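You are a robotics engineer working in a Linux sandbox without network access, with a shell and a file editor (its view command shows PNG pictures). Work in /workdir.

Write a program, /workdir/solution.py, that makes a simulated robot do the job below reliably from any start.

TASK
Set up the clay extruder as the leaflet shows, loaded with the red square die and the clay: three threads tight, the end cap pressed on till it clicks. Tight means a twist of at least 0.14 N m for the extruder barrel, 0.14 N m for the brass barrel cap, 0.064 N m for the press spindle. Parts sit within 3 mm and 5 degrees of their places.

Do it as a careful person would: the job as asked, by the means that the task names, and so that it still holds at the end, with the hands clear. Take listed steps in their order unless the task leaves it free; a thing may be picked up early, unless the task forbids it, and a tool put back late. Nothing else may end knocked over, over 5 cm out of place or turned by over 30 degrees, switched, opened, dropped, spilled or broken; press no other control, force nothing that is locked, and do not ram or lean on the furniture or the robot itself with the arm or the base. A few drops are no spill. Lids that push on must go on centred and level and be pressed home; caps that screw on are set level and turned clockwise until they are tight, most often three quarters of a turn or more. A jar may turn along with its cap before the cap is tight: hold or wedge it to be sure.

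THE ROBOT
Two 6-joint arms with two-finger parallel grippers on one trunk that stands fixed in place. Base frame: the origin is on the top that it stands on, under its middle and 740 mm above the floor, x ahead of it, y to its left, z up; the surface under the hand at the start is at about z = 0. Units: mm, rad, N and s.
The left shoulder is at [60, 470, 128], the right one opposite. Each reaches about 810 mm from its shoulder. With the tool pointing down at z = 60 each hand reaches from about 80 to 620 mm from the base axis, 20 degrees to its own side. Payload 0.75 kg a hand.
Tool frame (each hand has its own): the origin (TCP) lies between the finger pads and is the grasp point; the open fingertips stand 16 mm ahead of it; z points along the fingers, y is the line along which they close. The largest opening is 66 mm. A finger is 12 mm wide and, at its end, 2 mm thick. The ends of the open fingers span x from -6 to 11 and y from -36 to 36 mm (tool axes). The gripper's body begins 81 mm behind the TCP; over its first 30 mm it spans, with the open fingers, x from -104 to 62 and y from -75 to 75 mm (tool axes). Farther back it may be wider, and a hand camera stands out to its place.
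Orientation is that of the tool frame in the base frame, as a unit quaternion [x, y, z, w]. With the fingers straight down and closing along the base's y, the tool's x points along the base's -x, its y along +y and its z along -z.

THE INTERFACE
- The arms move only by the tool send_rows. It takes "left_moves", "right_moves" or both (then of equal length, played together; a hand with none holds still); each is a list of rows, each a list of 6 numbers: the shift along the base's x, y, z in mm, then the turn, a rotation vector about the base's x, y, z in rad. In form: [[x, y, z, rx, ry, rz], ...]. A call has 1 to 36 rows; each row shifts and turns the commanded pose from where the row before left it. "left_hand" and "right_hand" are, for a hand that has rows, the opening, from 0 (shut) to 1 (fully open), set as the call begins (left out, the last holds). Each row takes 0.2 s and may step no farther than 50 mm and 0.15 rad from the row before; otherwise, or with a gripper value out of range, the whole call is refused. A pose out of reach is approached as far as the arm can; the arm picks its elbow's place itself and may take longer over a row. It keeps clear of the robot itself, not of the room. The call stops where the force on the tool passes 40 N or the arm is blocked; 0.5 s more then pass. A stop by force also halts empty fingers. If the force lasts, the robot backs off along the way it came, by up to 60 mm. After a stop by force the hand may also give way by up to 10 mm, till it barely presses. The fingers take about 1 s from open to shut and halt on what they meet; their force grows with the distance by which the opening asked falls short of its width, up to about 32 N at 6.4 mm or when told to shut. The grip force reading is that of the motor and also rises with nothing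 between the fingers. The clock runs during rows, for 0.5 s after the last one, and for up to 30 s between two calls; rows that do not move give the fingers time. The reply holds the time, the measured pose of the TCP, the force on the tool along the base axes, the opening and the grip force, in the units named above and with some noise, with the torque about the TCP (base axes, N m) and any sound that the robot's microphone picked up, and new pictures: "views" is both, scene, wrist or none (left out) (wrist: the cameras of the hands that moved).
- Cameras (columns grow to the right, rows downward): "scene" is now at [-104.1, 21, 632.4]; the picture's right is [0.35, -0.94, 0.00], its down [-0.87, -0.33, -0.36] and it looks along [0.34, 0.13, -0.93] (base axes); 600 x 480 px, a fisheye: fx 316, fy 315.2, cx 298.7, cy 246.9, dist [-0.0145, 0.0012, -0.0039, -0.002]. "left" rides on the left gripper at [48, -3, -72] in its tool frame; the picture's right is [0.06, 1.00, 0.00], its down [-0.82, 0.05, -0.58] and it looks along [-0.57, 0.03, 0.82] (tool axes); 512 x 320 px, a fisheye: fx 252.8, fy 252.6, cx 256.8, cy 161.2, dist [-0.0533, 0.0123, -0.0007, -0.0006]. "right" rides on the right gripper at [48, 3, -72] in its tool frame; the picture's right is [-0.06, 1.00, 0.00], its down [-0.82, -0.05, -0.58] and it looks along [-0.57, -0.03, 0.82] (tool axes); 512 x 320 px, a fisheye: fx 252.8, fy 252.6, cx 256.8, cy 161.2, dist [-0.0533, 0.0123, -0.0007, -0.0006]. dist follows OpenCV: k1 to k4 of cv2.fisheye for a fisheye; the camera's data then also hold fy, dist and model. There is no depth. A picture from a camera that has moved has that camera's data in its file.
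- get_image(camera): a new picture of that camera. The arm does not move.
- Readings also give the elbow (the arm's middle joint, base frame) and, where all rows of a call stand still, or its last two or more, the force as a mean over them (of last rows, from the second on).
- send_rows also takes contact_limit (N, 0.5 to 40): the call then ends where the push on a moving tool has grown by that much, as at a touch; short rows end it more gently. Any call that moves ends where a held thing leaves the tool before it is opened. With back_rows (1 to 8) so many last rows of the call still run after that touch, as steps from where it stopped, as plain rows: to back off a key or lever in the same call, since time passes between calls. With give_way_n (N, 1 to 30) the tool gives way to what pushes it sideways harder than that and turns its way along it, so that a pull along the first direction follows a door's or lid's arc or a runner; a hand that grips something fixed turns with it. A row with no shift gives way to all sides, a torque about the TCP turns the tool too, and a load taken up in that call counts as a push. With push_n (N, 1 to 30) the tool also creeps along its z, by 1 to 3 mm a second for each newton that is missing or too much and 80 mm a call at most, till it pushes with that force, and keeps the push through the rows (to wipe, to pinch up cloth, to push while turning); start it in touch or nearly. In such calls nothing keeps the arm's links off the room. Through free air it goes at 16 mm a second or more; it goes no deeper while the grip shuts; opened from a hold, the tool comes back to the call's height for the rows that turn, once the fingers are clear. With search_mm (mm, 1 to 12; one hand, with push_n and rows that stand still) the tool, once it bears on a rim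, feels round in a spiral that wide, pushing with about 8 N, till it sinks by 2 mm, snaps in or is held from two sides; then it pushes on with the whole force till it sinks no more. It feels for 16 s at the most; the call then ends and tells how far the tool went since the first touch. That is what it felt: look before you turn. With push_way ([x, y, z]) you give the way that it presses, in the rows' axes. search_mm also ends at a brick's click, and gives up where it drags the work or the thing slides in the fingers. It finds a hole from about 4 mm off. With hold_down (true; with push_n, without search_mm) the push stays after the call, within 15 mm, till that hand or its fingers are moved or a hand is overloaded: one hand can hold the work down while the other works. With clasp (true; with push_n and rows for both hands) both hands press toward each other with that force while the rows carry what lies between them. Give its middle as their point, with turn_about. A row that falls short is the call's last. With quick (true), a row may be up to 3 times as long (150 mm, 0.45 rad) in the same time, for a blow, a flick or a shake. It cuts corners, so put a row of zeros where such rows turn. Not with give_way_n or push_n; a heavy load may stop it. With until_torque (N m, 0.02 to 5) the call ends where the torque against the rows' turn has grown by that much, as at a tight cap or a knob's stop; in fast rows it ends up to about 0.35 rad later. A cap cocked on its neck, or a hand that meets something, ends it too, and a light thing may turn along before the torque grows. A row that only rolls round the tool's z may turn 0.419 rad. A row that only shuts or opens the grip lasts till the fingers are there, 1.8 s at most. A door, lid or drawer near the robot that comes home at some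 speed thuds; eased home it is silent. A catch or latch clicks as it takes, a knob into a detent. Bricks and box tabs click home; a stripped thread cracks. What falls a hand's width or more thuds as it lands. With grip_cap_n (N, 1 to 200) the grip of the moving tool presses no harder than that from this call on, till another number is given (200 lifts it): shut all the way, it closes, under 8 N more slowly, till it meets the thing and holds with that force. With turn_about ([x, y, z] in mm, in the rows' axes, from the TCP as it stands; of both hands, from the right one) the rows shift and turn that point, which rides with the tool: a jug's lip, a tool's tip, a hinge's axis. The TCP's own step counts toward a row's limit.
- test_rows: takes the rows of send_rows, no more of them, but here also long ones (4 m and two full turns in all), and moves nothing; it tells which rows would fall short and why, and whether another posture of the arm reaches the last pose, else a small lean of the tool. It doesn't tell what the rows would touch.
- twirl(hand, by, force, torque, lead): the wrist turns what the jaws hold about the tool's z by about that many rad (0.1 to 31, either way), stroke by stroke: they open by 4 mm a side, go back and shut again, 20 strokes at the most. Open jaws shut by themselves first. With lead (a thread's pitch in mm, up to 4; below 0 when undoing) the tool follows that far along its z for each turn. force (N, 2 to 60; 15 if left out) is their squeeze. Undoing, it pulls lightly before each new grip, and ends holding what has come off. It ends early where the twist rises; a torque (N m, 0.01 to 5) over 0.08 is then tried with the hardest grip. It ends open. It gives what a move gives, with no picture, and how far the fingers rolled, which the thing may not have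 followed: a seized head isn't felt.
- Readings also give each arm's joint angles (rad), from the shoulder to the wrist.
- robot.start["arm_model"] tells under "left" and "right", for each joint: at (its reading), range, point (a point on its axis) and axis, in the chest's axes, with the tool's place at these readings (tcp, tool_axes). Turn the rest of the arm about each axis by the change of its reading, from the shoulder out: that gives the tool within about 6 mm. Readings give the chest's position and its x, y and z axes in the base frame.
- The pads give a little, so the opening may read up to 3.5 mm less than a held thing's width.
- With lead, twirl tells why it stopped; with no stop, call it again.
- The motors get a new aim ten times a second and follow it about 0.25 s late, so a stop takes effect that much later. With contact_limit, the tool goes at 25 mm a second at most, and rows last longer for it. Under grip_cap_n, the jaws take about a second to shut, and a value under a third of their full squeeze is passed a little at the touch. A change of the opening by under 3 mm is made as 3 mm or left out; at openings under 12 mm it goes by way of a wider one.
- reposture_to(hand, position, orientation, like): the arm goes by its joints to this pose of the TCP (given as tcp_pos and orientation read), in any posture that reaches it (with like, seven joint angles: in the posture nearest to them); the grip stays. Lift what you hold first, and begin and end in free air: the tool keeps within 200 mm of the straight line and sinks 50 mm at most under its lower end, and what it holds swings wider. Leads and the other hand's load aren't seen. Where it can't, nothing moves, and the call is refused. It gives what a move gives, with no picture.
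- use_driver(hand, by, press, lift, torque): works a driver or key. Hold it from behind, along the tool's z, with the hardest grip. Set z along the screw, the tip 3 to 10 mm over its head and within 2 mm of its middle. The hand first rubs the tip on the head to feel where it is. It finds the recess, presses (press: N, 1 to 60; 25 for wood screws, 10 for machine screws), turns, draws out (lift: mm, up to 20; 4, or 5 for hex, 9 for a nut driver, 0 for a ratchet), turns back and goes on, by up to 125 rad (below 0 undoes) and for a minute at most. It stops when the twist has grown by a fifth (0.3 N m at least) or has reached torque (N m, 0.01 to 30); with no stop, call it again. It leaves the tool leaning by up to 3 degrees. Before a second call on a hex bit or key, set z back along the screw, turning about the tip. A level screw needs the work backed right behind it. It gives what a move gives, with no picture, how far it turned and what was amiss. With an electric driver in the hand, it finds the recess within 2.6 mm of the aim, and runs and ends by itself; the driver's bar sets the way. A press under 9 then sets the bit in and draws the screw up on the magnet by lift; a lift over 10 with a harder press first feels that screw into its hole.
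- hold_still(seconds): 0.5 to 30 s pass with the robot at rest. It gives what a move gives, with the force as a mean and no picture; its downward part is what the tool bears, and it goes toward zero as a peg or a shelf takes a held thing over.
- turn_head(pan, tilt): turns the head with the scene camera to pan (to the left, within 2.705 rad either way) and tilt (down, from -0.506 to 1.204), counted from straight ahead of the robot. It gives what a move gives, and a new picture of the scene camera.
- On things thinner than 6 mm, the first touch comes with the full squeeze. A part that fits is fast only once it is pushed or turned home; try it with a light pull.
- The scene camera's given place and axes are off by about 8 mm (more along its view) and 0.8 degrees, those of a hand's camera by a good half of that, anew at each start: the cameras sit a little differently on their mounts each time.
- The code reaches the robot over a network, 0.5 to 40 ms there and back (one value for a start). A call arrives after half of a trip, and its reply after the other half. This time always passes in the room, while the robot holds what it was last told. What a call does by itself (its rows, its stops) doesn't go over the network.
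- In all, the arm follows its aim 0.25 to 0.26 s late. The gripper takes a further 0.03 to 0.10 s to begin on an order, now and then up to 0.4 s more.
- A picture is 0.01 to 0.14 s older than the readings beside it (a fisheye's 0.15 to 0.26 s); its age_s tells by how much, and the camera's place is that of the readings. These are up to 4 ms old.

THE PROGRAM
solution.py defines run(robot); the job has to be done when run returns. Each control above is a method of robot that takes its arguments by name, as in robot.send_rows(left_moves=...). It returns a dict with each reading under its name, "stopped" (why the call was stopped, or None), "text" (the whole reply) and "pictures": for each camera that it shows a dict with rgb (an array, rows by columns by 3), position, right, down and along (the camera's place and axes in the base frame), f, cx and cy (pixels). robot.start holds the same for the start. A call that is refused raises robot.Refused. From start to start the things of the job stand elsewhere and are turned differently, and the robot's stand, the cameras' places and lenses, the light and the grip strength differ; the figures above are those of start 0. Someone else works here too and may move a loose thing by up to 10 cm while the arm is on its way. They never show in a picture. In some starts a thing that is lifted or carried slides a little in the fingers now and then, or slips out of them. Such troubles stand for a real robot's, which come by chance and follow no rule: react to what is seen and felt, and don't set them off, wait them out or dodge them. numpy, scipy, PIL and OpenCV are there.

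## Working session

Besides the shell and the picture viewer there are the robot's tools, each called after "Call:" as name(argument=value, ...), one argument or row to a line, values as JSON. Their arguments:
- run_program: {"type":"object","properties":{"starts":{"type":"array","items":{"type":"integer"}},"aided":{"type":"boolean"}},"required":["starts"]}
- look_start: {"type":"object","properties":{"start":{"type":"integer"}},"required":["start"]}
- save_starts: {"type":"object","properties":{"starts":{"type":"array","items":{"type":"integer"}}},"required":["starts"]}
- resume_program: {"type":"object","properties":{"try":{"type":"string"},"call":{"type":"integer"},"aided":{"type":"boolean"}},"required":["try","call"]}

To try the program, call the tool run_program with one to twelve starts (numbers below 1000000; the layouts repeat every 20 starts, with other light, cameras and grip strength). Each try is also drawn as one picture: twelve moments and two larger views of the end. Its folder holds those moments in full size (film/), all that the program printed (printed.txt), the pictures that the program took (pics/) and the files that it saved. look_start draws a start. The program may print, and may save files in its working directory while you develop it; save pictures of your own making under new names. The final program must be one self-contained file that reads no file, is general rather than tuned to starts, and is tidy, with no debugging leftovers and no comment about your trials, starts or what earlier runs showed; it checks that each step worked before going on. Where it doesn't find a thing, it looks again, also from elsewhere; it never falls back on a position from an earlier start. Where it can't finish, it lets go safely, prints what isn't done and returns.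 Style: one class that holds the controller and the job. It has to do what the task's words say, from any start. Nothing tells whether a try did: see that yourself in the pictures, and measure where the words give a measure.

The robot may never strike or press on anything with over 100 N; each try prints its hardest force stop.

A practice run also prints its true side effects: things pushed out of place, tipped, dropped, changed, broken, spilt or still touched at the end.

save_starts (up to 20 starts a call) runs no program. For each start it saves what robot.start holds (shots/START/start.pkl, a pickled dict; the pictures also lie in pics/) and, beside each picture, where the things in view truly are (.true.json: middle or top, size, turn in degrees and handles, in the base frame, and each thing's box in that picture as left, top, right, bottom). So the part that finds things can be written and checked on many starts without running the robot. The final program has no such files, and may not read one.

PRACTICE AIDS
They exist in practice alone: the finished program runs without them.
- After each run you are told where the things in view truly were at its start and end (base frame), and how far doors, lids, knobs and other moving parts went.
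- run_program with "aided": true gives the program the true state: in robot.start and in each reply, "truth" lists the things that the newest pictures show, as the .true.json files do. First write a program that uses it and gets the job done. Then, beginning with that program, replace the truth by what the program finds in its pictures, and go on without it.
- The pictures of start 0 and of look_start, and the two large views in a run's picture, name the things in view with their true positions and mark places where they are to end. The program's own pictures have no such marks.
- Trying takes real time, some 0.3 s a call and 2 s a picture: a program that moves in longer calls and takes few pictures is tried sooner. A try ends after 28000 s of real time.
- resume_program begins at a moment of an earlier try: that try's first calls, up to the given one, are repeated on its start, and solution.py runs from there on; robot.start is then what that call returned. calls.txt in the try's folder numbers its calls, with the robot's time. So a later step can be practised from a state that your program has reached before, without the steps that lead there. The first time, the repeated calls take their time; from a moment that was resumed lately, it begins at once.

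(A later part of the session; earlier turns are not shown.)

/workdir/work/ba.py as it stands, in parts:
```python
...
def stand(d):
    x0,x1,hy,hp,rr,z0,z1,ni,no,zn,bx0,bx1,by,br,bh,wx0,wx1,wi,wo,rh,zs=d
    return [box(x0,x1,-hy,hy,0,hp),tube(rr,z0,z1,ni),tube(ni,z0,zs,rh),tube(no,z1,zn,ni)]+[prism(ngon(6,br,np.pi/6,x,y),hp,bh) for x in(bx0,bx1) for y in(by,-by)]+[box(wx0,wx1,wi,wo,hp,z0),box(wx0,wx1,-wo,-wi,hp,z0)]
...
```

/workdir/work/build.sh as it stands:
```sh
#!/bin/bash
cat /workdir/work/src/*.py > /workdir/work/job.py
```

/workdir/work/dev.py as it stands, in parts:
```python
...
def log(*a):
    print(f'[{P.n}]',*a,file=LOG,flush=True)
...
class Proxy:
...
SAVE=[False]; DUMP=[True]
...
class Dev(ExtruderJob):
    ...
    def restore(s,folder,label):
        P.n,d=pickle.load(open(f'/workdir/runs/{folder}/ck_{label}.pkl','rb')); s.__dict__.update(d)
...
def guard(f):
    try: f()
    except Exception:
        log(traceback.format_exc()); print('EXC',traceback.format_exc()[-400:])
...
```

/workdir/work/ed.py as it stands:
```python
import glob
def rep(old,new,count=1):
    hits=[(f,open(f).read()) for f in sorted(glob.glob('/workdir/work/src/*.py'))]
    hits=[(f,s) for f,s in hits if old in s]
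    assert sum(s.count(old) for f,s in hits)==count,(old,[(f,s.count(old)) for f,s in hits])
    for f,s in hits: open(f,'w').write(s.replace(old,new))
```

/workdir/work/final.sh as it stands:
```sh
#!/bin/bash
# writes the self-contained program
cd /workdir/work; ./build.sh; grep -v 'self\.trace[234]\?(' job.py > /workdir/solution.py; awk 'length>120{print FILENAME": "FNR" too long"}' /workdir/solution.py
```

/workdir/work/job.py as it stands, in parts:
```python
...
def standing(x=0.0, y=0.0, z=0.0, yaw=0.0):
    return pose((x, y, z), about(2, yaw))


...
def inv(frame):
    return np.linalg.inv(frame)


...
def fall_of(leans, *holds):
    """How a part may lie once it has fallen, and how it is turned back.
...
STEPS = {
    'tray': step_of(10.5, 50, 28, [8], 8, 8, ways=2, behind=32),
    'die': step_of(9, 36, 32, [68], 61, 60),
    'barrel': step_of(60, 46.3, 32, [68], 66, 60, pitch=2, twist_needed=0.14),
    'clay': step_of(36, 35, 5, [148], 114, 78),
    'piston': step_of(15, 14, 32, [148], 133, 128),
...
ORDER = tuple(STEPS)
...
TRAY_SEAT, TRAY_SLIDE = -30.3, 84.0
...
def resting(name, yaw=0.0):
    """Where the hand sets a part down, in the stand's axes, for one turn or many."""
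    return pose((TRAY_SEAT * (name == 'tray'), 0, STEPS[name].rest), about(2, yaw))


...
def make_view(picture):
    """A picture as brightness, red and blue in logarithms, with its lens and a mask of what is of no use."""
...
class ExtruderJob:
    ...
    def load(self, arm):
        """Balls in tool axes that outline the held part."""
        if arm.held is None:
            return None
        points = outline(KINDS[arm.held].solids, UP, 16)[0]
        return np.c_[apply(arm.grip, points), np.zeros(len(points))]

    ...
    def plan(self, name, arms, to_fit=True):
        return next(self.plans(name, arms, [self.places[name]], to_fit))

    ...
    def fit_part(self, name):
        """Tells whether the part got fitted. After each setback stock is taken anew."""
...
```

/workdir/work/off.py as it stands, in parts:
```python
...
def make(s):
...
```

```bash
cd /workdir/work && cat src/60_seeing.py
```

```text
    # -------- seeing

    def bare_view(self, arm):
        self.send(arm, [STILL], views='wrist')
        return make_view(self.reply['pictures'][arm.name])

    def hand_view(self, arm):
        """A picture by the hand's camera, with the fingers masked."""
        view = self.bare_view(arm)
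        joints = self.posture(arm)
        keep = np.r_[np.ones(9), np.full(6, np.exp(-norm(joints - arm.seen_from) / 0.6))]
        arm.state, arm.seen_from = keep * arm.state, joints
        arm.cov = np.outer(keep, keep) * arm.cov + np.diag((1.01 - keep ** 2) * np.r_[np.zeros(9), LOCAL_ERROR] ** 2)
        view.eye, view.camera = arm, lambda state: self.tool(arm, joints, state) @ arm.mount
        view.mask |= finger_mask(view, arm.mount, self.opening(arm))
        return view

    def head_view(self, pan):
        """A picture by the head's camera, with the robot's own body masked."""
        self.reply = self.robot.turn_head(pan=pan, tilt=1.2)
        view = make_view(self.robot.get_image(camera='scene')['pictures']['scene'])
        view.eye, view.camera = self.head, lambda state: view.given @ twist(state)
        back = inv(view.camera(self.head.state))
        for arm in self.arms:
            middles, radii = self.balls(arm, self.posture(arm), self.opening(arm))
            middles = apply(back, middles[0])
            sizes = view.focal[0] * (radii + 8) / norm(middles, axis=1)
            for pixel, size in zip(project(view, middles), sizes):
                cv2.circle(view.mask, (int(pixel[0]), int(pixel[1])), int(size), 1, -1)
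            view.mask |= silhouette(view, back @ standing(*arm.shoulder[:2]), [tube(108, 0, 60)])
        view.mask |= silhouette(view, back, [tube(52, 0, 80)])
        return view

    @staticmethod
    def cover(view, things):
        """Masks things that are known."""
        for solids, where in things:
            view.mask |= silhouette(view, inv(view.camera(view.eye.state)) @ where, solids)

    def register(self, view, solids, where, doubt, reaches, others=()):
        """Fits solids at about a pose, and the camera's own state with them. The doubt is that of the pose."""
        size, back = len(view.eye.state), inv(view.camera(view.eye.state))
        level = standing(*where[:3, 3], yaw_of(where))
        tip = inv(level) @ where

        def place(state):
            return inv(view.camera(state[:size])) @ level @ twist(state[size:]) @ tip

        cov = np.diag(np.r_[np.zeros(size), doubt] ** 2)
        cov[:size, :size] = view.eye.cov
        near = [(some, back @ at) for some, at in others if norm((at - where)[:2, 3]) < 220]
        result = fit(view, solids, place, np.r_[view.eye.state, np.zeros(6)], cov, reaches, near)
        result.pose, result.frame = level @ twist(result.state[size:]) @ tip, place(result.state)
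        return result

    @staticmethod
    def learn(view, result):
        """Keeps what a good fit tells about the camera."""
        size = len(view.eye.state)
        view.eye.state, view.eye.cov = result.state[:size], result.cov[:size, :size]

    def fit_mount(self, arm):
        """Finds how the hand's camera sits, from the fingers' edges at three openings."""
        state, cov = np.zeros(6), np.diag([3, 3, 5, 0.005, 0.005, 0.005]) ** 2
        for opening in (40, 20, FULL_OPENING):
            self.set_fingers(arm, opening)
            view = self.bare_view(arm)
            result = fit(view, finger_edges(self.opening(arm)), lambda some: inv(nominal_mount(arm.side) @ twist(some)),
                         state, cov, (7, 4, 3, 2))
            if result.found > 0.6:
                state, cov = result.state, result.cov
        arm.mount = nominal_mount(arm.side) @ twist(state)

    def sight_stand(self, view, reaches=(5, 3, 2, 2)):
        """Corrects the camera's state by the extruder as it stands. Tells whether that was seen."""
        result = self.register(view, self.stack(), self.stand, EXACT, reaches, self.things(skip=('stand',)))
        if result.found > 0.45:
            self.learn(view, result)
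        return result.found > 0.45

    def viewpoints(self, arm, points, distances, floor):
        """Postures well above a height from which the hand's camera sees most of some points, best first."""
        target, back = np.mean(points, 0), inv(self.stand)
        azimuths = np.arctan2(*(target - arm.shoulder)[1::-1]) + span(1.6, 0.4)
        options = lattice(azimuths, (0, 0.25, 0.5, 0.75), distances)
        cameras = pose(target, pointing(options[:, 0], options[:, 1]) @ arm.mount[:3, :3] @ about(0, 0.2))
        cameras = cameras @ pose(np.outer(-options[:, 2], UP))
        joints = self.postures(arm, cameras @ inv(arm.mount))
        cost = awkwardness(joints) + options[:, 2] / 100
        obstacles = self.obstacles(arm) + [(TABLE, standing(z=floor))]
        cost[self.clearance(arm, joints, FULL_OPENING, obstacles) < 40] = np.inf
        seen = np.isfinite(cost) * [np.mean(~hidden(self.stack(), apply(back, points), eye))
                                    for eye in apply(back, cameras[:, :3, 3])]
        cost[seen < 0.7 * seen.max()] = np.inf
        return joints[np.argsort(cost)[:np.isfinite(cost).sum()]]

    def look_round(self, arm, points, distances, count, floor=70):
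        """Yields pictures of some points from postures that differ as much as can be."""
        self.park(self.other(arm))
        options, used = self.viewpoints(arm, points, distances, floor), []
        for _ in range(min(count, len(options))):
            novelty = np.min([norm(options - old, axis=1) for old in used], 0) if used else 0
            used.append(options[np.argmax(novelty - np.linspace(0, 0.5, len(options)))])
            try:
                self.travel(arm, used[-1])
            except RuntimeError:
                continue
            if self.opening(arm) < FULL_OPENING - 3:
                self.set_fingers(arm, FULL_OPENING)
            yield self.hand_view(arm)

    def calibrate(self, arm):
        """Learns how the hand's camera sits and, from the stand, the errors of the arm's readings."""
        self.fit_mount(arm)
        seen = 0
        for view in self.look_round(arm, apply(self.stand, [(-90, 0, 10), (60, 0, 60)]), (210, 250, 290), 8):
            seen += self.sight_stand(view, (9, 7, 5, 3, 2, 2))
            if seen == 4:
                arm.calibrated = True
                return
        raise RuntimeError(f'the {arm.name} hand does not see the stand')

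    def measure(self, view, name, doubt):
        """Corrects a thing's place by a hand's picture. Tells whether it was seen there."""
        thing, others = KINDS[name], self.things(skip=(name,))
        result = self.register(view, thing.solids, self.places[name], doubt, (4, 3, 2, 2), others)
        if result.found > 0.4 and name in ('die', 'wheel', 'spindle') and upright(result.pose):
            result = self.register(view, thing.solids, self.turned_right(view, thing, result), doubt, (3, 2, 2), others)
        if result.found > 0.5:
            self.learn(view, result)
            self.places[name] = result.pose
        return result.found > 0.5

    def find_lean(self, view, name, leans, doubt):
        """Leans a part's place in one of some ways if that fits clearly better. Gives the share of edges found."""
        results = [self.register(view, KINDS[name].solids, self.places[name] @ lean, doubt, (4, 3, 2, 2),
                                 self.things(skip=(name,))) for lean in [pose(), *leans]]
        results[0].merit += 0.08
        self.trace4(name, results)
        best = max(results, key=lambda result: result.merit)
        if best is not results[0]:
            self.places[name] = best.pose
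        return best.found

    @staticmethod
    def turned_right(view, thing, result):
        """The fitted pose, turned so that the thing's hole or hexagon lies on the picture's edges."""
        yaws, shifts = span(np.pi / thing.folds, 0.04), lattice(span(0.4, 0.4), span(0.4, 0.4), [0])
        frames = result.frame @ pose(turn=about(2, yaws))
        scores = sum(np.array([shift_scores(view, frame, [solid], shifts, 0.8, [(thing.solids, frame)]).max()
                               for frame in frames]) for solid in thing.solids if solid.kind != 'tube')
        return result.pose @ standing(yaw=yaws[scores.argmax()])

    # -------- finding things

    def possible(self, name, thing, points):
        """Tells at which points a thing may be. None has fallen where the head sees what it saw at first."""
        fine = room(self.body() + [(LEAFLET_GROUND, self.leaflet)], points) > (16 if thing.fallen else 4)
        if thing.fallen or name in self.dropped:
            first, last = self.overviews[0], self.overviews[-1]
            pixels = project(last, apply(inv(last.camera(self.head.state)), points))
            back_home = norm(points - self.first_places.get(name, standing(z=-100))[:3, 3], axis=-1) < 50
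            fine &= back_home | (read_at(changed(first.tones, last.tones) | last.mask, pixels, 1) > 0)
        return fine

    def distrust(self, name, where):
        """What speaks against a thing's pose: that it was taken to be so before, and was not."""
        return 0.15 * sum(other == name and alike(old, where) for other, old in self.refuted)

    def seek(self, view, name):
        """Where a thing is on the table by its colour and its edges, or None. It may lie if it has been upset."""
        best, least = None, 0.75
        for thing in variants(name, name in self.upset):
            for peak in colour_peaks(view, thing, partial(self.possible, name, thing), 4):
                result = self.register(view, thing.solids, peak, on_table(name, peak, 4), (4, 3, 2, 2))
                colour = colour_score(view, result.frame, thing)
                score = result.found + 0.6 * colour - self.distrust(name, result.pose)
                if colour > 0.2 and score > least:
                    best, least = result.pose, score
        return best

    def note(self, view, names):
        """Notes the places of those of the things that a picture shows. Gives the names of the others.

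        What is known is masked, but a part that has been upset is also sought on the stand and on the block.
        """
        bare = view.mask
        for name in list(names):
            known = [*names, 'stand', 'block'] if name in self.upset else names
            view.mask, view.flows = bare.copy(), {}
            self.cover(view, self.things(skip=known) + [(self.stack()[len(STAND):], self.stand)])
            where = self.seek(view, name)
            if where is not None and room(self.things(skip=[*known, 'spindle']), where[:3, 3] + 4 * UP) > 0:
                self.put(name, where)
                names = [other for other in names if other != name]
        return names

    def recognise(self, view, name, middle):
        """The pose of a part that stands or lies any way round at about a point, on other things too, or None."""
        others, best, least = self.things(skip=(name,)), None, 0
        reach = np.hypot(breadth(name), KINDS[name].height / 2) + 12
        lifts = [0] + [lift for lift in (6, 30) if room(self.supports((name,)), np.r_[middle[:2], lift]) < reach]
        for thing in variants(name, True):
            for yaw, lift in lattice(np.add.outer(thing.yaws[::2], thing.flips).ravel(), lifts):
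                guess = standing(*middle[:2], lift, yaw) @ thing.rest
                result = self.register(view, thing.solids, guess, on_table(name, guess, 10), (6, 4, 3, 2), others)
                for _ in range(2 * (lift > 0 and result.found > 0.35)):
                    result = self.register(view, thing.solids, result.pose, on_table(name, guess, 3), (6, 4, 2), others)
                score = (result.merit + result.found + 0.1 * upright(guess) - 0.1 * (lift > 0)
                         - 0.03 * self.unrest(name, result.pose) - self.distrust(name, result.pose))
                if result.found > 0.55 and score > least and colour_score(view, result.frame, thing) > 0.1:
                    best, least = result.pose, score
        return best

    def sunk(self, name, where):
        """How far a pose would have to be raised, for the thing to rest on the table or on what is there."""
        lifts = span(8, 0.5)
        points = apply(where, outline(KINDS[name].solids, UP, 3)[0]) + lifts[:, None, None] * UP
        inside = room(self.things(skip=(name,)) + [(TABLE, pose())], points).min(1) < -1.25
        return lifts[inside].max(initial=-8) + 1.5

    def unrest(self, name, where):
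        """By how many mm a pose misses that the thing bears on something and, if perched, touches another thing."""
        gap = room(self.supports((name,)), apply(where, outline(KINDS[name].solids, UP, 3)[0])).min()
        return abs(self.sunk(name, where)) + perched(name, where) * np.clip(gap, 0, 10)

    def identify(self, name):
        """Looks closely at a part that has been upset, to see where it is and which way up."""
        middle = apply(self.places[name], KINDS[name].height / 2 * UP)
        arms = sorted(self.arms, key=lambda arm: -arm.side * middle[1])
        looks = (self.look_round(arm, [middle + 8 * UP], (130, 160, 200, 250), 2, 2 * middle[2]) for arm in arms)
        for view in chain.from_iterable(looks):
            self.sight_stand(view)
            where = self.recognise(view, name, middle)
            if where is not None:
                return self.put(name, self.handiest(name, where) if tip_of(where) > 3 else where)
        self.forget(name)
        raise RuntimeError(f'the {name} is not where it seemed to be')

    def put(self, name, where):
        """Notes a loose thing's place; the spindle goes with its block till it is drawn out."""
        if perched(name, where):
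            where = raised(where, np.clip(self.sunk(name, where), -2, 2))
        elif upright(where):
            where = grounded(where)
        self.places[name] = where
        self.first_places.setdefault(name, self.places[name])
        if name == 'block' and self.spindle_in_block:
            self.places['spindle'] = raised(self.places[name], SPINDLE_IN_BLOCK)

    def suppose_in_block(self):
        """Notes the lost spindle as being back in its block, which is looked at before it is gripped."""
        self.spindle_in_block = True
        if 'block' in self.places:
            self.put('block', self.places['block'])

    def forget(self, name):
        """Drops the place of a thing that was not seen there, unless it is fast on the extruder.

        Now and then a spindle that is found nowhere else is taken to be in its block after all.
        """
        if name not in self.fastened and self.wound.get(name, 0) < 0.9 * TURN:
            self.wound.pop(name, None)
            self.upset.add(name)
            self.refuted.append((name, self.places.pop(name)))
            if name == 'spindle' and sum(other == name for other, _ in self.refuted) % 4 == 0:
                self.suppose_in_block()
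        if name == 'block' and self.spindle_in_block:
            del self.places['spindle']

    def find_leaflet(self, view):
        """The pose at which the leaflet's sheet best covers what is white."""
        white = view.tones[..., 0] > np.median(table_tones(view)[..., 0]) + 0.25
        paper = np.where(view.mask, 0.4, cv2.morphologyEx(white.astype(np.uint8), cv2.MORPH_CLOSE, np.ones((7, 7))))
        back = inv(view.camera(self.head.state))
        sheet = apply(LEAFLET_FACE, lattice(np.linspace(-60, 360, 29), np.linspace(-270, 270, 37), [0]))
        inside = distance([LEAFLET_SHEET], apply(inv(LEAFLET_FACE), sheet)) < 0.1
        best = np.array([600.0, 0.0, 0.0])
        for steps in ((32, 60, 0.12), (8, 12, 0.03), (2, 3, 0.01)):
            options = best + lattice(*(span(5 * step, step) for step in steps))
            points = np.array([apply(back @ standing(x, y, 0, yaw), sheet) for x, y, yaw in options])
            best = options[(read_at(paper, project(view, points)) @ (2.0 * inside - 1)).argmax()]
        return standing(best[0], best[1], 0, best[2])

    def survey(self):
        """Finds the stand and the loose things with the head's camera. What is hidden now keeps its place."""
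        names = self.loose()
        for pan in (0.0, 0.6, -0.6):
            view = self.head_view(pan)
            if not pan:
                self.overviews[1:] = [view]
            if self.stand is None:
                self.leaflet = self.find_leaflet(view)
                found = self.seek(view, 'stand')
                self.stand = None if found is None else grounded(found)
            if self.stand is not None:
                self.sight_stand(view, (3, 2, 2))
                names = self.note(view, names)
            if not self.missing():
                break
        if self.stand is None:
            raise RuntimeError('the stand is not seen')

    def loose(self):
        """The things that should be on the table by themselves."""
        others = ['stand', *self.fitted] + ['spindle'] * self.spindle_in_block
        return [name for name in KINDS if name not in others and not self.mounted(name)]

    def missing(self):
        return [name for name in self.loose() if name not in self.places]

    def search(self):
        """Looks for missing things with the hands' cameras: where they were, behind the extruder, and all over."""
        before = [self.first_places[name][:3, 3] for name in self.missing() if name in self.first_places]
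        behind = self.stand[:3, 3] * (1 + 110 / norm(self.stand[:3, 3]))
        for target in [*before, behind, *lattice((400, 220, 60), (150, -150, 330, -330), [0])]:
            for arm in sorted(self.arms, key=lambda some: -some.side * target[1])[:1 + (target is behind)]:
                if any(name not in self.fitted and name not in self.places for name in ORDER):
                    for view in self.look_round(arm, [target], (260, 300), 1):
                        self.sight_stand(view)
                        self.note(view, self.missing())
```

```bash
cd /workdir/work && cat src/50_motion.py | sed -n 1,140p; grep -n "def mounted" -A8 src/*.py; grep -n "def stack" -A12 src/*.py
```

```text
# ---------------------------------------------------------------- the controller and the job

class ExtruderJob:
    """Controller and job. A step that goes wrong raises RuntimeError and is tried afresh."""

    def __init__(self, robot):
        self.robot = robot
        self.reply = robot.start
        self.setbacks = (RuntimeError, ValueError, LookupError, robot.Refused)
        self.arms = [self.new_arm('left', 1), self.new_arm('right', -1)]
        self.head = Record(state=np.zeros(6), cov=np.diag([5, 5, 9, 0.01, 0.01, 0.01]) ** 2)
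        self.stand = None
        self.leaflet = None
        self.places = {}
        self.first_places = {}
        self.overviews = []
        self.fitted = {}
        self.wound = {}
        self.fastened = set()
        self.moved = set()
        self.upset = set()
        self.refuted = []
        self.spindle_in_block = True
        self.dropped = set()
        self.informed = False

    def new_arm(self, name, side):
        """An arm's state holds its joints' offsets, its shoulder's shift and a small local error of the tool."""
        shoulder = np.add(self.reply['chest position'], self.reply['arm_model'][name]['point'][1])
        doubt = np.r_[0.025, 0.02, 0.02, 0.05, 0.05, 0.05, 12, 12, 1, LOCAL_ERROR]
        arm = Record(name=name, side=side, shoulder=shoulder, mount=nominal_mount(side), calibrated=False,
                     state=np.zeros(15), cov=np.diag(doubt ** 2), way=np.zeros(6), bias=np.zeros(6),
                     home=pose((300, 400 * side, 240), pointing(-0.3 * side, 0)),
                     anchored=False, held=None, grip=None, width=None, lean=None, shunned=[])
        arm.seen_from = self.posture(arm)
        arm.command = self.aim(arm, arm.seen_from)
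        return arm

    # -------- where the arm is

    def other(self, arm):
        return self.arms[arm is self.arms[0]]

    def posture(self, arm):
        turn = Rotation.from_quat(self.reply[arm.name + '_orientation']).as_matrix()
        return inverse(arm.shoulder, pose(self.reply[arm.name + '_tcp_pos'], turn))

    def opening(self, arm):
        return self.reply[arm.name + '_opening']

    def tool(self, arm, joints=None, state=None):
        """The tool's true pose for postures as they are read."""
        joints = self.posture(arm) if joints is None else joints
        state = arm.state if state is None else state
        return forward(arm.shoulder + state[6:9], joints + state[:6])[0] @ twist(state[9:])

    def postures(self, arm, tools):
        """The postures, as they are read, for true poses of the tool."""
        return inverse(arm.shoulder + arm.state[6:9], tools @ inv(twist(arm.state[9:]))) - arm.state[:6]

    def balls(self, arm, joints, opening, load=None, girth=38):
        """Middles (postures by balls by 3) and radii of balls that fill the arm and the balls of its load."""
        joints = np.atleast_2d(joints)
        tools, elbows = forward(arm.shoulder + arm.state[6:9], joints + arm.state[:6])
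        hand = np.vstack([both_fingers(FINGER_BALLS, opening), HAND_BALLS] + ([] if load is None else [load]))
        wrists = tools[:, :3, 3] - HAND * tools[:, :3, 2]
        links = np.hstack([np.linspace(arm.shoulder, elbows, 8, axis=1)[:, 2:], np.linspace(elbows, wrists, 8, axis=1)])
        middles = hand[:, :3] @ tools[:, :3, :3].swapaxes(1, 2) + tools[:, None, :3, 3]
        return np.hstack([middles, links]), np.r_[hand[:, 3], np.full(links.shape[1], girth)]

    # -------- what is in the way

    def stack(self):
        """The solids of the stand and of the parts on its axis."""
        return STAND + [solid for name, seat in self.fitted.items() if name != 'tray'
                        for solid in lifted(KINDS[name].solids, seat[2, 3], yaw_of(seat))]

    def mounted(self, name):
        """Tells whether a part that is not yet fitted already sits on the extruder."""
        if name not in self.places or name not in ORDER or not upright(self.places[name]):
            return False
        x, y, z = (inv(self.stand) @ self.places[name])[:3, 3]
        return entering(name)[0, 3] - 12 < x < 12 and abs(y) < 12 and z > STEPS[name].seat - 4

    def things(self, skip=()):
        """Solids and pose of the extruder and of all that stands on the table."""
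        found = [(KINDS[name].solids, where) for name, where in self.places.items() if name not in skip]
        if 'tray' in self.fitted:
            found.append((TRAY, self.stand @ self.fitted['tray']))
        if self.stand is not None and 'stand' not in skip:
            found.append((self.stack(), self.stand))
        return found

    def body(self):
        """The arms' feet and the head's post."""
        feet = [([tube(104, 0, 66)], standing(*arm.shoulder[:2])) for arm in self.arms]
        return feet + [([tube(40, 0, 88)], pose()), ([tube(20, 0, 560)], pose((6, 0, 90), about(1, -0.36)))]

    def supports(self, skip):
        """All that a fallen part may lie on or against, but for the table."""
        sheet = [] if self.leaflet is None else [([LEAFLET_SHEET], self.leaflet @ LEAFLET_FACE)]
        return self.things(skip) + self.body() + sheet

    def obstacles(self, arm, skip=()):
        """The things, the robot's body, the leaflet, the other arm as it is parked and the walls."""
        other = self.other(arm)
        found = self.supports(skip) + [
            (ROUND_HAND, pose(other.home[:3, 3])), ([tube(100, 0, 120)], standing(*other.shoulder[:2]))]
        if self.stand is not None:
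            found += [([box(0, 96, -210, 210, 0, 150)], self.leaflet), (BEYOND_WORK_AREA, self.stand)]
        return found

    def clearance(self, arm, joints, opening, obstacles, load=None, girth=38):
        """For each posture the least gap between the arm and the obstacles or the table.

        The fingertips may come much closer to the table than the rest.
        """
        middles, radii = self.balls(arm, joints, opening, load, girth)
        heights = (middles[..., 2] - radii) * np.where(radii > 9, 1, 4)
        return np.minimum(room(obstacles, middles) - radii, heights).min(1)

    def load(self, arm):
        """Balls in tool axes that outline the held part."""
        if arm.held is None:
            return None
        points = outline(KINDS[arm.held].solids, UP, 16)[0]
        return np.c_[apply(arm.grip, points), np.zeros(len(points))]

    # -------- moving

    @staticmethod
    def aim(arm, joints, extra=0.0):
        """The command at which the arm comes to rest in a posture."""
        return forward(arm.shoulder, joints + lead(joints, arm.way) + arm.bias + extra)[0]

    def send(self, arm, rows, **options):
        """Sends rows and keeps track of the commanded pose. Gives the reason of a stop."""
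        rows = [[float(value) for value in row] for row in rows]
        self.reply = self.robot.send_rows(**{arm.name + '_moves': rows}, **options)
        if arm.held == 'end cap' and any(sound in str(self.reply.get('heard')) for sound in ('snap', 'click')):
src/50_motion.py:78:    def mounted(self, name):
src/50_motion.py-79-        """Tells whether a part that is not yet fitted already sits on the extruder."""
src/50_motion.py-80-        if name not in self.places or name not in ORDER or not upright(self.places[name]):
src/50_motion.py-81-            return False
src/50_motion.py-82-        x, y, z = (inv(self.stand) @ self.places[name])[:3, 3]
src/50_motion.py-83-        return entering(name)[0, 3] - 12 < x < 12 and abs(y) < 12 and z > STEPS[name].seat - 4
src/50_motion.py-84-
src/50_motion.py-85-    def things(self, skip=()):
src/50_motion.py-86-        """Solids and pose of the extruder and of all that stands on the table."""
src/50_motion.py:73:    def stack(self):
src/50_motion.py-74-        """The solids of the stand and of the parts on its axis."""
src/50_motion.py-75-        return STAND + [solid for name, seat in self.fitted.items() if name != 'tray'
src/50_motion.py-76-                        for solid in lifted(KINDS[name].solids, seat[2, 3], yaw_of(seat))]
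src/50_motion.py-77-
src/50_motion.py-78-    def mounted(self, name):
src/50_motion.py-79-        """Tells whether a part that is not yet fitted already sits on the extruder."""
src/50_motion.py-80-        if name not in self.places or name not in ORDER or not upright(self.places[name]):
src/50_motion.py-81-            return False
src/50_motion.py-82-        x, y, z = (inv(self.stand) @ self.places[name])[:3, 3]
src/50_motion.py-83-        return entering(name)[0, 3] - 12 < x < 12 and abs(y) < 12 and z > STEPS[name].seat - 4
src/50_motion.py-84-
src/50_motion.py-85-    def things(self, skip=()):
```

```bash
cd /workdir/work && export OMP_NUM_THREADS=1 OPENBLAS_NUM_THREADS=1 && cat > t_tray.py <<'E'
from off import *
for s in range(20):
    j=make(s)
    for n in ORDER:
        j.places.pop(n,None)
        j.fitted[n]=standing(*resting(n)[:2,3],STEPS[n].seat,0)
    j.spindle_in_block=False
    j.fitted.pop('tray'); j.places['tray']=j.stand@standing(TRAY_SEAT-5,0,8,0)
    t=time.time(); p=j.plan('tray',j.arms,False)
    if p.arm is None: print(s,'none',j.stand[:2,3]); continue
    T=j.places['tray']@p.grasp
    print(s,j.stand[:2,3],p.arm.name,'cost %.1f'%p.cost,'open',p.opening,'tool at',(inv(j.stand)@T)[:3,3],'z',T[:3,2].round(2).tolist(),'%.1fs'%(time.time()-t))
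E
python3 t_tray.py
```

```text
0 [350. -20.] right cost 3.5 open 66.0 tool at [-73.9   0.   33.3] z [0.43, -0.0, -0.9] 0.1s
1 [350. -20.] right cost 3.5 open 66.0 tool at [-73.9   0.   33.3] z [0.43, -0.0, -0.9] 0.1sTraceback (most recent call last):
    m, n = a.shape[-2:]
    ^^^^
ValueError: not enough values to unpack (expected 2, got 0)

During handling of the above exception, another exception occurred:

Traceback (most recent call last):
  File "/workdir/work/t_tray.py", line 9, in <module>
    t=time.time(); p=j.plan('tray',j.arms,False)
                     ~~~~~~^^^^^^^^^^^^^^^^^^^^^
  File "/workdir/work/job.py", line 1532, in plan
    return next(self.plans(name, arms, [self.places[name]], to_fit))
  File "/workdir/work/job.py", line 1525, in plans
    costs = self.pick_costs(arm, name, where @ grasps, opening) + later + extra
            ~~~~~~~~~~~~~~~^^^^^^^^^^^^^^^^^^^^^^^^^^^^^^^^^^^^
  File "/workdir/work/job.py", line 1432, in pick_costs
    gaps = np.min([self.clearance(arm, some[fine], opening, obstacles) for some in joints], 0)
                   ~~~~~~~~~~~~~~^^^^^^^^^^^^^^^^^^^^^^^^^^^^^^^^^^^^^
  File "/workdir/work/job.py", line 919, in clearance
    return np.minimum(room(obstacles, middles) - radii, heights).min(1)
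                      ~~~~^^^^^^^^^^^^^^^^^^^^
  File "/workdir/work/job.py", line 238, in room
    return np.min([distance(solids, apply(inv(where), points)) for solids, where in things], 0, initial=np.inf)
                                          ~~~^^^^^^^
  File "/workdir/work/job.py", line 65, in inv
    return np.linalg.inv(frame)
           ~~~~~~~~~~~~~^^^^^^^
numpy.linalg.LinAlgError: 0-dimensional array given. Array must be at least two-dimensional
```

```bash
cd /workdir/work && export OMP_NUM_THREADS=1 OPENBLAS_NUM_THREADS=1 && sed -i 's/^    for n in ORDER:/    if j.leaflet is None: j.leaflet=standing(700,0,0,0)\n    for n in ORDER:/' t_tray.py && python3 t_tray.py; ls /workdir/runs | grep ^050; ls /workdir/runs/050_start285/ck_* /workdir/runs/050_start288/ck_* | tr '\n' ' '; tail -5 /workdir/runs/050_start285/log.txt; tail -3 /workdir/runs/050_start285/calls.txt
```

```text
0 [350. -20.] right cost 3.5 open 66.0 tool at [-73.9   0.   33.3] z [0.43, -0.0, -0.9] 0.2s
1 [350. -20.] right cost 3.5 open 66.0 tool at [-73.9   0.   33.3] z [0.43, -0.0, -0.9] 0.2s
2 [350. -70.] right cost 3.5 open 66.0 tool at [-73.9   0.   33.3] z [0.43, -0.0, -0.9] 0.2s
3 [350.  80.] left cost 3.5 open 66.0 tool at [-73.9   0.   33.3] z [0.43, -0.0, -0.9] 0.1s
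4 [300. -20.] right cost 3.5 open 66.0 tool at [-73.9   0.   33.3] z [0.43, -0.0, -0.9] 0.1s
5 [350. -70.] right cost 3.5 open 66.0 tool at [-73.9   0.   33.3] z [0.43, -0.0, -0.9] 0.1s
6 [250. -20.] left cost 5.2 open 66.0 tool at [-70.1   0.   38.2] z [0.5, 0.0, -0.87] 0.1s
7 [350. -20.] right cost 3.5 open 66.0 tool at [-73.9   0.   33.3] z [0.43, -0.0, -0.9] 0.1s
8 [250.  80.] left cost 3.4 open 66.0 tool at [-73.9   0.   33.3] z [0.43, -0.0, -0.9] 0.1s
9 [300.  30.] left cost 3.5 open 66.0 tool at [-73.9   0.   33.3] z [0.43, -0.0, -0.9] 0.1s
10 [350.  30.] left cost 3.5 open 66.0 tool at [-73.9   0.   33.3] z [0.43, -0.0, -0.9] 0.1s
11 [250.  80.] left cost 3.4 open 66.0 tool at [-73.9   0.   33.3] z [0.43, -0.0, -0.9] 0.1s
12 [250.  80.] left cost 3.4 open 66.0 tool at [-73.9   0.   33.3] z [0.43, -0.0, -0.9] 0.1s
13 [300.  80.] left cost 3.5 open 66.0 tool at [-73.9   0.   33.3] z [0.43, -0.0, -0.9] 0.1s
14 [350.  80.] left cost 3.5 open 66.0 tool at [-73.9   0.   33.3] z [0.43, -0.0, -0.9] 0.1s
15 [300.  30.] left cost 3.5 open 66.0 tool at [-73.9   0.   33.3] z [0.43, -0.0, -0.9] 0.1s
16 [350. -20.] right cost 3.5 open 66.0 tool at [-73.9   0.   33.3] z [0.43, -0.0, -0.9] 0.1s
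17 [350.  80.] left cost 3.5 open 66.0 tool at [-73.9   0.   33.3] z [0.43, -0.0, -0.9] 0.1s
18 [350.  80.] left cost 3.5 open 66.0 tool at [-73.9   0.   33.3] z [0.43, -0.0, -0.9] 0.1s
19 [350.  30.] left cost 3.5 open 66.0 tool at [-73.9   0.   33.3] z [0.43, -0.0, -0.9] 0.1s
050_start282
050_start285
050_start287
050_start288
050_start290
050_start292
050_start293
050_start294
050_start295
050_start297
/workdir/runs/050_start285/ck_1023.pkl /workdir/runs/050_start285/ck_1056.pkl /workdir/runs/050_start285/ck_106.pkl /workdir/runs/050_start285/ck_1086.pkl /workdir/runs/050_start285/ck_139.pkl /workdir/runs/050_start285/ck_161.pkl /workdir/runs/050_start285/ck_187.pkl /workdir/runs/050_start285/ck_246.pkl /workdir/runs/050_start285/ck_278.pkl /workdir/runs/050_start285/ck_329.pkl /workdir/runs/050_start285/ck_356.pkl /workdir/runs/050_start285/ck_39.pkl /workdir/runs/050_start285/ck_438.pkl /workdir/runs/050_start285/ck_464.pkl /workdir/runs/050_start285/ck_488.pkl /workdir/runs/050_start285/ck_531.pkl /workdir/runs/050_start285/ck_558.pkl /workdir/runs/050_start285/ck_592.pkl /workdir/runs/050_start285/ck_619.pkl /workdir/runs/050_start285/ck_62.pkl /workdir/runs/050_start285/ck_648.pkl /workdir/runs/050_start285/ck_675.pkl /workdir/runs/050_start285/ck_762.pkl /workdir/runs/050_start285/ck_77.pkl /workdir/runs/050_start285/ck_792.pkl /workdir/runs/050_start285/ck_803.pkl /workdir/runs/050_start285/ck_819.pkl /workdir/runs/050_start285/ck_851.pkl /workdir/runs/050_start285/ck_877.pkl /workdir/runs/050_start285/ck_908.pkl /workdir/runs/050_start285/ck_996.pkl /workdir/runs/050_start288/ck_100.pkl /workdir/runs/050_start288/ck_1008.pkl /workdir/runs/050_start288/ck_1036.pkl /workdir/runs/050_start288/ck_1090.pkl /workdir/runs/050_start288/ck_1153.pkl /workdir/runs/050_start288/ck_1216.pkl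 /workdir/runs/050_start288/ck_1275.pkl /workdir/runs/050_start288/ck_1338.pkl /workdir/runs/050_start288/ck_1401.pkl /workdir/runs/050_start288/ck_1464.pkl /workdir/runs/050_start288/ck_150.pkl /workdir/runs/050_start288/ck_1527.pkl /workdir/runs/050_start288/ck_1590.pkl /workdir/runs/050_start288/ck_1653.pkl /workdir/runs/050_start288/ck_1716.pkl /workdir/runs/050_start288/ck_182.pkl /workdir/runs/050_start288/ck_208.pkl /workdir/runs/050_start288/ck_287.pkl /workdir/runs/050_start288/ck_315.pkl /workdir/runs/050_start288/ck_340.pkl /workdir/runs/050_start288/ck_377.pkl /workdir/runs/050_start288/ck_39.pkl /workdir/runs/050_start288/ck_406.pkl /workdir/runs/050_start288/ck_438.pkl /workdir/runs/050_start288/ck_469.pkl /workdir/runs/050_start288/ck_557.pkl /workdir/runs/050_start288/ck_587.pkl /workdir/runs/050_start288/ck_599.pkl /workdir/runs/050_start288/ck_65.pkl /workdir/runs/050_start288/ck_705.pkl /workdir/runs/050_start288/ck_776.pkl /workdir/runs/050_start288/ck_795.pkl /workdir/runs/050_start288/ck_851.pkl /workdir/runs/050_start288/ck_909.pkl /workdir/runs/050_start288/ck_972.pkl /workdir/runs/050_start288/ck_997.pkl [1136]   go r glide 12 at [ 300.2 -401.1  240.9] err [ 0.2 -1.1  0.9] dq [ -9   1   2   6   2 -11]
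[1138] SURVEY missing []
[1139]   go l relax 1 at [299.  400.9 238.5] err [ 0.   0.2 -0.1] dq [ 0  1 -2  0 -2 -2]
[1141]   go r relax 1 at [ 299.6 -401.2  240.6] err [-0.1  0.   0. ] dq [ 2  0  0 -2  0  0]
[1142] FINAL die 69 yaw 89 tilt 0 age 530
1140 2258.6 s send_rows
1141 2259.8 s send_rows
1142 2260.5 s send_rows
```

```bash
cd /workdir/work && cat > e25.py <<'E'
from ed import rep
rep("""    'end cap': fall_of({90: 33, 180: 115}, (7.5, 20)),
""","""    'wheel': fall_of({90: 45}, (7, 53.5)),
    'end cap': fall_of({90: 33, 180: 115}, (7.5, 20)),
""")
rep("""    def tidy(self):
        \"\"\"Puts back the other dies""","""    def check_tray(self):
        \"\"\"Looks at the tray again, since a falling part may have shifted it, and slides it home if need be.\"\"\"
        self.places['tray'] = self.stand @ self.fitted.pop('tray')
        self.informed = False
        self.fit_part('tray')

    def tidy(self):
        \"\"\"Puts back the other dies""")
rep("""        done = all(self.fit_part(name) for name in ORDER)
        if self.dropped:
""","""        if all(self.fit_part(name) for name in ORDER) and self.dropped:
            self.check_tray()
        if self.dropped:
""")
rep("""        print('The extruder is set up.' if done else
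              'Not done: ' + ', '.join(name for name in ORDER if name not in self.fitted) + '.')
""","""        left = [name for name in ORDER if name not in self.fitted]
        print('Not done: ' + ', '.join(left) + '.' if left else 'The extruder is set up.')
""")
E
python3 e25.py && ./build.sh && grep -n "SETBACK\|ADVANCE\|DROP\|UPSET\|EXAM\|TOOK" /workdir/runs/050_start288/log.txt | awk -F'[][]' '$2>690 && $2<860' | cut -c1-230; grep -n "dropped" src/*.py
```

```text
1099:[705] ADVANCE wheel t 1485.4
1114:[722] TOOK wheel right fit at [ 130.4 -262.5    0. ] tilt 0.52 yaw -107 F[-0.2 -0.7  0.3] T[0.02, -0.04, -0.01] open 56.8 grip 25.6 ([116.0, -265.0, 7.0], 73.0, 0, [0.0, 14.0])
1120:[725] DROP wheel at [155.9 -57.1 170.9]
1123:[728] SETBACK  dropped on purpose < advance advance deliver bring carry hover travel glide
1128:[739] UPSET wheel None truth ([143.0, -55.0, 29.0], 111.0, 90, [-4.0, 62.0])
1213:[776] ADVANCE wheel t 1635.8
1224:[788] SETBACK  the wheel is not where it seemed to be < advance advance identify identify
1229:[795] UPSET wheel (array([162.9, -55.7,   7. ]), 0, 14) truth ([143.0, -55.0, 29.0], 111.0, 90, [-4.0, 62.0])
1231:[795] ADVANCE wheel t 1690.0
1241:[804] SETBACK  the wheel is not where it seemed to be < advance advance identify identify
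1246:[815] UPSET wheel None truth ([143.0, -55.0, 29.0], 111.0, 90, [-4.0, 62.0])
1330:[851] ADVANCE wheel t 1833.2
src/50_motion.py:24:        self.dropped = set()
src/60_seeing.py:159:        if thing.fallen or name in self.dropped:
src/70_handling.py:208:        may also shift it along the line of sight, and that shift is dropped.
src/90_job.py:16:            self.dropped.add(name)
src/90_job.py:137:        if all(self.fit_part(name) for name in ORDER) and self.dropped:
src/90_job.py:139:        if self.dropped:
```

```bash
cd /workdir/work && cat > resol.sh <<'F'
#!/bin/bash
# usage: resol.sh folder ck 'extra python with j'
cd /workdir/work; ./build.sh; cat > /workdir/solution.py <<E
import sys; sys.path.insert(0,'/workdir/work')
from dev import *
SAVE[0]=True
def run(robot):
    robot.start.setdefault('arm_model',pickle.load(open('/workdir/shots/0/start.pkl','rb'))['arm_model'])
    j=Dev(Proxy(robot)); j.restore('$1','$2'); j.overviews=[]
    $3
    guard(j.run)
E
F
chmod +x resol.sh; cat /workdir/runs/049*/solution.py 2>/dev/null | head -30; ls /workdir/runs/049*/ | grep -v '^[fo][0-9]' | head -20
```

```text
import sys; sys.path.insert(0,'/workdir/work')
from dev import *
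def run(robot):
    j=Dev(Proxy(robot)); j.restore('048_start296',213); j.suppose_on_extruder('die'); j.informed=False
    j.overviews=[]
    guard(lambda: (j.fit_part('die'), log('END',j.tr('die'))))
calls.txt
ck_222.pkl
ck_262.pkl
film
film.png
log.txt
pics
printed.txt
solution.py
```

```bash
cd /workdir/work && ls /workdir/runs/050_start288/pics | head -8; cat /workdir/runs/050_start288/pics/$(ls /workdir/runs/050_start288/pics | grep json | head -1); grep -n "def make_view" -A16 src/30_vision.py; head -5 /workdir/runs/050_start288/calls.txt; grep -n "overviews" *.py | grep -v "^job\|^final" | head
```

```text
000_left.json
000_left.png
000_right.json
000_right.png
000_scene.json
000_scene.png
010_scene.json
010_scene.png
{"position": [277.3, 136.8, 308.4], "right": [-0.0548, 0.9984, 0.015], "down": [0.8215, 0.0365, 0.5691], "along": [0.5675, 0.0436, -0.8221], "f": 252.8, "cx": 256.8, "cy": 161.2, "fy": 252.6, "dist": [-0.0533, 0.0123, -0.0007, -0.0006], "model": "fisheye", "age_s": 0.201}3:def make_view(picture):
4-    """A picture as brightness, red and blue in logarithms, with its lens and a mask of what is of no use."""
5-    logs = np.log(cv2.GaussianBlur(picture['rgb'].astype(np.float32), (0, 0), 0.7) + 20)
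6-    height, width = logs.shape[:2]
7-    rows, columns = np.mgrid[:height, :width]
8-    mask = np.hypot(columns - width / 2, rows - height / 2) > picture['f']
9-    mask[:3] = mask[-3:] = mask[:, :3] = mask[:, -3:] = True
10-    left, _, right = np.linalg.svd(np.c_[picture['right'], picture['down'], picture['along']])
11-    return Record(tones=np.dstack([logs.mean(2), logs[..., 0] - logs[..., 1], logs[..., 2] - logs[..., 1]]),
12-                  focal=np.array([picture['f'], picture['fy']]), middle=np.array([picture['cx'], picture['cy']]),
13-                  bend=picture['dist'], mask=mask.astype(np.uint8), given=pose(picture['position'], left @ right),
14-                  flows={}, table=None)
15-
16-
17-def project(view, points):
18-    """Pixels of points that are given in the fisheye's own axes."""
19-    radius = np.hypot(points[..., 0], points[..., 1]) + 1e-9
1 1.2 s send_rows
2 1.9 s send_rows
3 3.0 s send_rows
4 3.7 s send_rows
5 6.6 s send_rows
dev.py:69:        d={k:v for k,v in s.__dict__.items() if k not in('robot','reply','overviews','setbacks')}
e13.py:182:            first, last = self.overviews[0], self.overviews[-1]
e13.py:192:            first, last = self.overviews[0], self.overviews[-1]
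e16.py:18:            first, last = self.overviews[0], self.overviews[-1]
e16.py:26:            first, last = self.overviews[0], self.overviews[-1]
e9.py:13:                self.overviews[1:] = [view]
e9.py:17:rep("        self.first_tones = {}\n","        self.overviews = []\n")
e9.py:33:            first, last = self.overviews[0], self.overviews[-1]
fallback.py:812:        self.overviews = []
fallback.py:1238:            first, last = self.overviews[0], self.overviews[-1]
```

```bash
cd /workdir/work && cat >> dev.py <<'E'
def first_overview(folder):
    import glob
    from PIL import Image
    f=sorted(glob.glob(f'/workdir/runs/{folder}/pics/*_scene.json'),key=lambda p:int(os.path.basename(p).split('_')[0]))
    f=[p for p in f if not os.path.basename(p).startswith('000')][1]
    p=json.load(open(f)); p['rgb']=np.array(Image.open(f[:-4]+'png').convert('RGB')); log('FIRST',f,p['along'])
    return job.make_view(p)
E
ls /workdir/runs/050_start288/pics | grep scene | head; grep -n "turn_head\|get_image" /workdir/runs/050_start288/calls.txt | head -4
cat > resol.sh <<'F'
#!/bin/bash
# usage: resol.sh folder ck 'extra python with j'
cd /workdir/work; ./build.sh; cat > /workdir/solution.py <<E
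import sys; sys.path.insert(0,'/workdir/work')
from dev import *
SAVE[0]=True
def run(robot):
    j=Dev(Proxy(robot)); j.restore('$1','$2'); j.overviews=[first_overview('$1')]
    $3
    guard(j.run)
E
F
```

```text
000_scene.json
000_scene.png
010_scene.json
010_scene.png
011_scene.json
011_scene.png
080_scene.json
080_scene.png
081_scene.json
081_scene.png
9:9 12.1 s turn_head
10:10 12.2 s get_image
64:64 123.5 s turn_head
65:65 123.5 s get_image
```

```bash
cd /workdir/work && ./resol.sh 050_start288 776 "j.places.pop('wheel',None); j.refuted=[]; j.informed=False" && cat ../solution.py
```

```text
import sys; sys.path.insert(0,'/workdir/work')
from dev import *
SAVE[0]=True
def run(robot):
    j=Dev(Proxy(robot)); j.restore('050_start288','776'); j.overviews=[first_overview('050_start288')]
    j.places.pop('wheel',None); j.refuted=[]; j.informed=False
    guard(j.run)
```

Call:
resume_program(
  try="050_start288",
  call=776,
  aided=true,
)

```text
start 288: the program ran to its end; ended at 1970 s after 187 calls; force stops 0; side effects: none; picture: runs/051_start288/film.png
truly, at the start (base frame, mm): catch tray middle [271.0, 225.0, 9.0], turned -16.0 degrees; square die middle [112.0, 350.0, 9.0], turned -125.0 degrees; terracotta clay roll middle [34.0, 114.0, 25.0], turned -25.0 degrees; piston middle [107.0, 203.0, 16.0], turned -167.0 degrees; hand wheel middle [117.0, -265.0, 7.0], turned 73.0 degrees; extruder barrel middle [308.0, 449.0, 44.0], turned -176.0 degrees; brass barrel cap middle [347.0, -136.0, 18.0], turned 127.0 degrees; press spindle middle [231.0, -104.0, 51.0], turned -90.0 degrees; end cap middle [51.0, -104.0, 8.0], turned -13.0 degrees; spindle block middle [231.0, -104.0, 16.0], turned -90.0 degrees; leaflet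 middle [526.0, 94.0, 133.0], turned -86.0 degrees; round die middle [150.0, 280.0, 9.0], turned -90.0 degrees; triangle die middle [150.0, 420.0, 9.0], turned -90.0 degrees
truly, at the end (base frame, mm): catch tray middle [220.0, 79.0, 17.0], turned 90.0 degrees; hand wheel middle [250.0, 80.0, 235.0], turned 134.0 degrees; extruder barrel middle [250.0, 80.0, 104.0], turned -151.0 degrees; brass barrel cap middle [250.0, 80.0, 157.0], turned -149.0 degrees; press spindle middle [250.0, 80.0, 207.0], turned 12.0 degrees; end cap middle [250.0, 80.0, 250.0], turned 42.0 degrees; triangle die middle [150.0, 420.0, 9.0], turned -90.0 degrees; round die middle [150.0, 280.0, 9.0], turned -90.0 degrees; spindle block middle [232.0, -105.0, 16.0], turned -91.0 degrees; leaflet middle [526.0, 94.0, 133.0], turned -86.0 degrees; celadon glaze jar middle [610.0, 580.0, 43.0], turned -110.0 degrees
The extruder is set up.
```

```bash
cd /workdir/work && grep  "SETBACK\|ADVANCE\|DROP\|UPSET\|EXAM\|TOOK\|INSPECT\|LOWER\|HEX\|FIRST" /workdir/runs/051_start288/log.txt | cut -c1-250
```

```text
[776] FIRST /workdir/runs/050_start288/pics/011_scene.json [0.3631, -0.0004, -0.9317]
[784] UPSET wheel (array([158. , -54.6,  26.5]), 90, 23) truth ([143.0, -55.0, 29.0], 111.0, 90, [-4.0, 62.0])
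[784] ADVANCE wheel t 1650.8
[786] EXAM wheel [156.6 -51.9  26.5] 90 -158 truth ([143.0, -55.0, 29.0], 111.0, 90, [-4.0, 62.0])
[801] TOOK wheel right fit at [164.  -49.8  26.4] tilt 0.30 yaw -158 F[-0.2 -0.5  3.1] T[-0.05, -0.02, -0.03] open 55.9 grip 25.4 ([143.0, -55.0, 29.0], 111.0, 90, [-5.0, 62.0])
[809] LOWER wheel True 1 [-122.3 -136.8   17.9] lean 45 F[0.  1.1 5.7] T[-0.17, 0.05, 0.0] open 55.9 grip 25.5 ([127.0, -61.0, 25.0], 170.0, 136, [-3.0, 53.0])
[812] ADVANCE wheel t 1716.1
[814] EXAM wheel [148.7 -50.4   7. ] 0 -7 truth ([136.0, -52.0, 7.0], 173.0, 180, [0.0, 14.0])
[830] TOOK wheel left fit at [148.8 -50.8   0. ] tilt 0.00 yaw -6 F[ 0.6 -0.4  5.3] T[0.05, -0.04, 0.0] open 54.9 grip 26.0 ([136.0, -52.0, 7.0], 173.0, 180, [0.0, 14.0])
[845] LOWER wheel True 6 [ -0.5   0.9 228.5] lean 0 F[ 2.7 -6.7  5.5] T[0.11, 0.1, -0.01] open 54.9 grip 25.7 ([250.0, 80.0, 235.0], 134.0, 180, [228.0, 242.0])
[850] INSPECT wheel [ 0.1 -0.4  0.2] [-0.1 -0.6  0.5] truth ([250.0, 80.0, 235.0], 134.0, 180, [228.0, 242.0]) stand [262.6  82.5]
[850] HEX wheel 2.0 134.0 12.0 believed [164]
[850] ADVANCE end cap t 1787.4
[867] TOOK end cap left fit at [  65.4 -102.1    0. ] tilt 0.13 yaw -0 F[0.1 6.3 0.2] T[0.12, 0.01, 0.04] open 18.6 grip 25.3 ([50.0, -104.0, 8.0], -13.0, 0, [0.0, 15.0])
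[879] LOWER end cap True 4 [ -0.2   0.6 244.4] lean 1 F[ 1.7 -3.8  5.4] T[0.08, 0.08, -0.01] open 18.6 grip 25.5 ([250.0, 80.0, 251.0], 42.0, 4, [243.0, 260.0])
[887] INSPECT end cap [-0.2  0.2  0. ] [-0.6  0.2  0.6] truth ([250.0, 80.0, 250.0], 42.0, 0, [243.0, 258.0]) stand [262.6  82.5]
[887] HEX end cap 2.0 134.0 12.0 believed [-45, 164]
[896] INSPECT tray [-6.4  2.5 -0.1] [-0.  -0.   0.2] truth ([216.0, 81.0, 17.0], 90.0, 0, [8.0, 26.0]) stand [262.6  82.5]
[896] ADVANCE tray t 1854.3
[911] TOOK tray left aside at [228.1  84.4   7.9] tilt 0.45 yaw 1 F[0.  0.8 2. ] T[0.1, -0.04, 0.06] open 49.0 grip 25.3 ([216.0, 81.0, 17.0], 89.0, 0, [8.0, 26.0])
[924] INSPECT tray [-0.   1.2 -0. ] [-0.   0.   3.8] truth ([220.0, 79.0, 17.0], 90.0, 0, [8.0, 26.0]) stand [262.6  82.5]
[924] ADVANCE tray t 1904.6
[939] TOOK tray left aside at [232.9  81.6   8. ] tilt 0.45 yaw 1 F[-0.   1.5  1.8] T[0.1, -0.05, 0.03] open 48.8 grip 25.5 ([220.0, 79.0, 17.0], 90.0, 0, [8.0, 26.0])
[952] INSPECT tray [ 0.4 -1.5  0. ] [ 0.  -0.   0.5] truth ([220.0, 79.0, 17.0], 90.0, 0, [8.0, 26.0]) stand [262.6  82.5]
```

```bash
cd /workdir/work && cp -r src src_old13 && ./final.sh && cp ../solution.py final_v4.py && cd /workdir && python3 -c "import solution" && wc -l solution.py && grep -n "trace\|open(\|pickle\|/workdir" solution.py; python3 -m pyflakes solution.py 2>&1 | head; cat work/sb; cat work/tight.py | head -30
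```

```text
2073 solution.py
python3.13: No module named pyflakes
#!/bin/bash
# sb run : setbacks per start
for d in /workdir/runs/$1_start*; do echo == ${d##*start}; grep -E "SETBACK|Trace" $d/log.txt | sed -E 's/; the commanded pose[^<]*/ /; s/advance advance/adv/; s/take take/take/; s/ +/ /g; s/SETBACK //; s/the (left|right) arm was stopped: stopped in row [0-9]+ //' | cut -c1-140 | awk '{k=$0; sub(/^\[[0-9]+\] /,"",k); if(k!=p) print; else n++; p=k} END{if(n) print "(+"n" repeats)"}' | head -${N:-6}; done
import glob,re,sys
for f in sorted(sum((glob.glob(f'/workdir/runs/{r}_start*/log.txt') for r in sys.argv[1:]),[])):
    out=[]; tw=[]
    for l in open(f):
        if '   tw ' in l: tw.append(l.split())
        if 'TIGHT' in l:
            out.append(f"{tw[-1][2][:3]} {float(tw[-1][3]):.2f} "+'/'.join('%.0f'%(100*float(t[4])) for t in tw[-4:])); 
        if 'FINAL' in l: out.append(l.split('FINAL')[1].strip())
    print(f.split('/')[3][9:],' | '.join(out))
```

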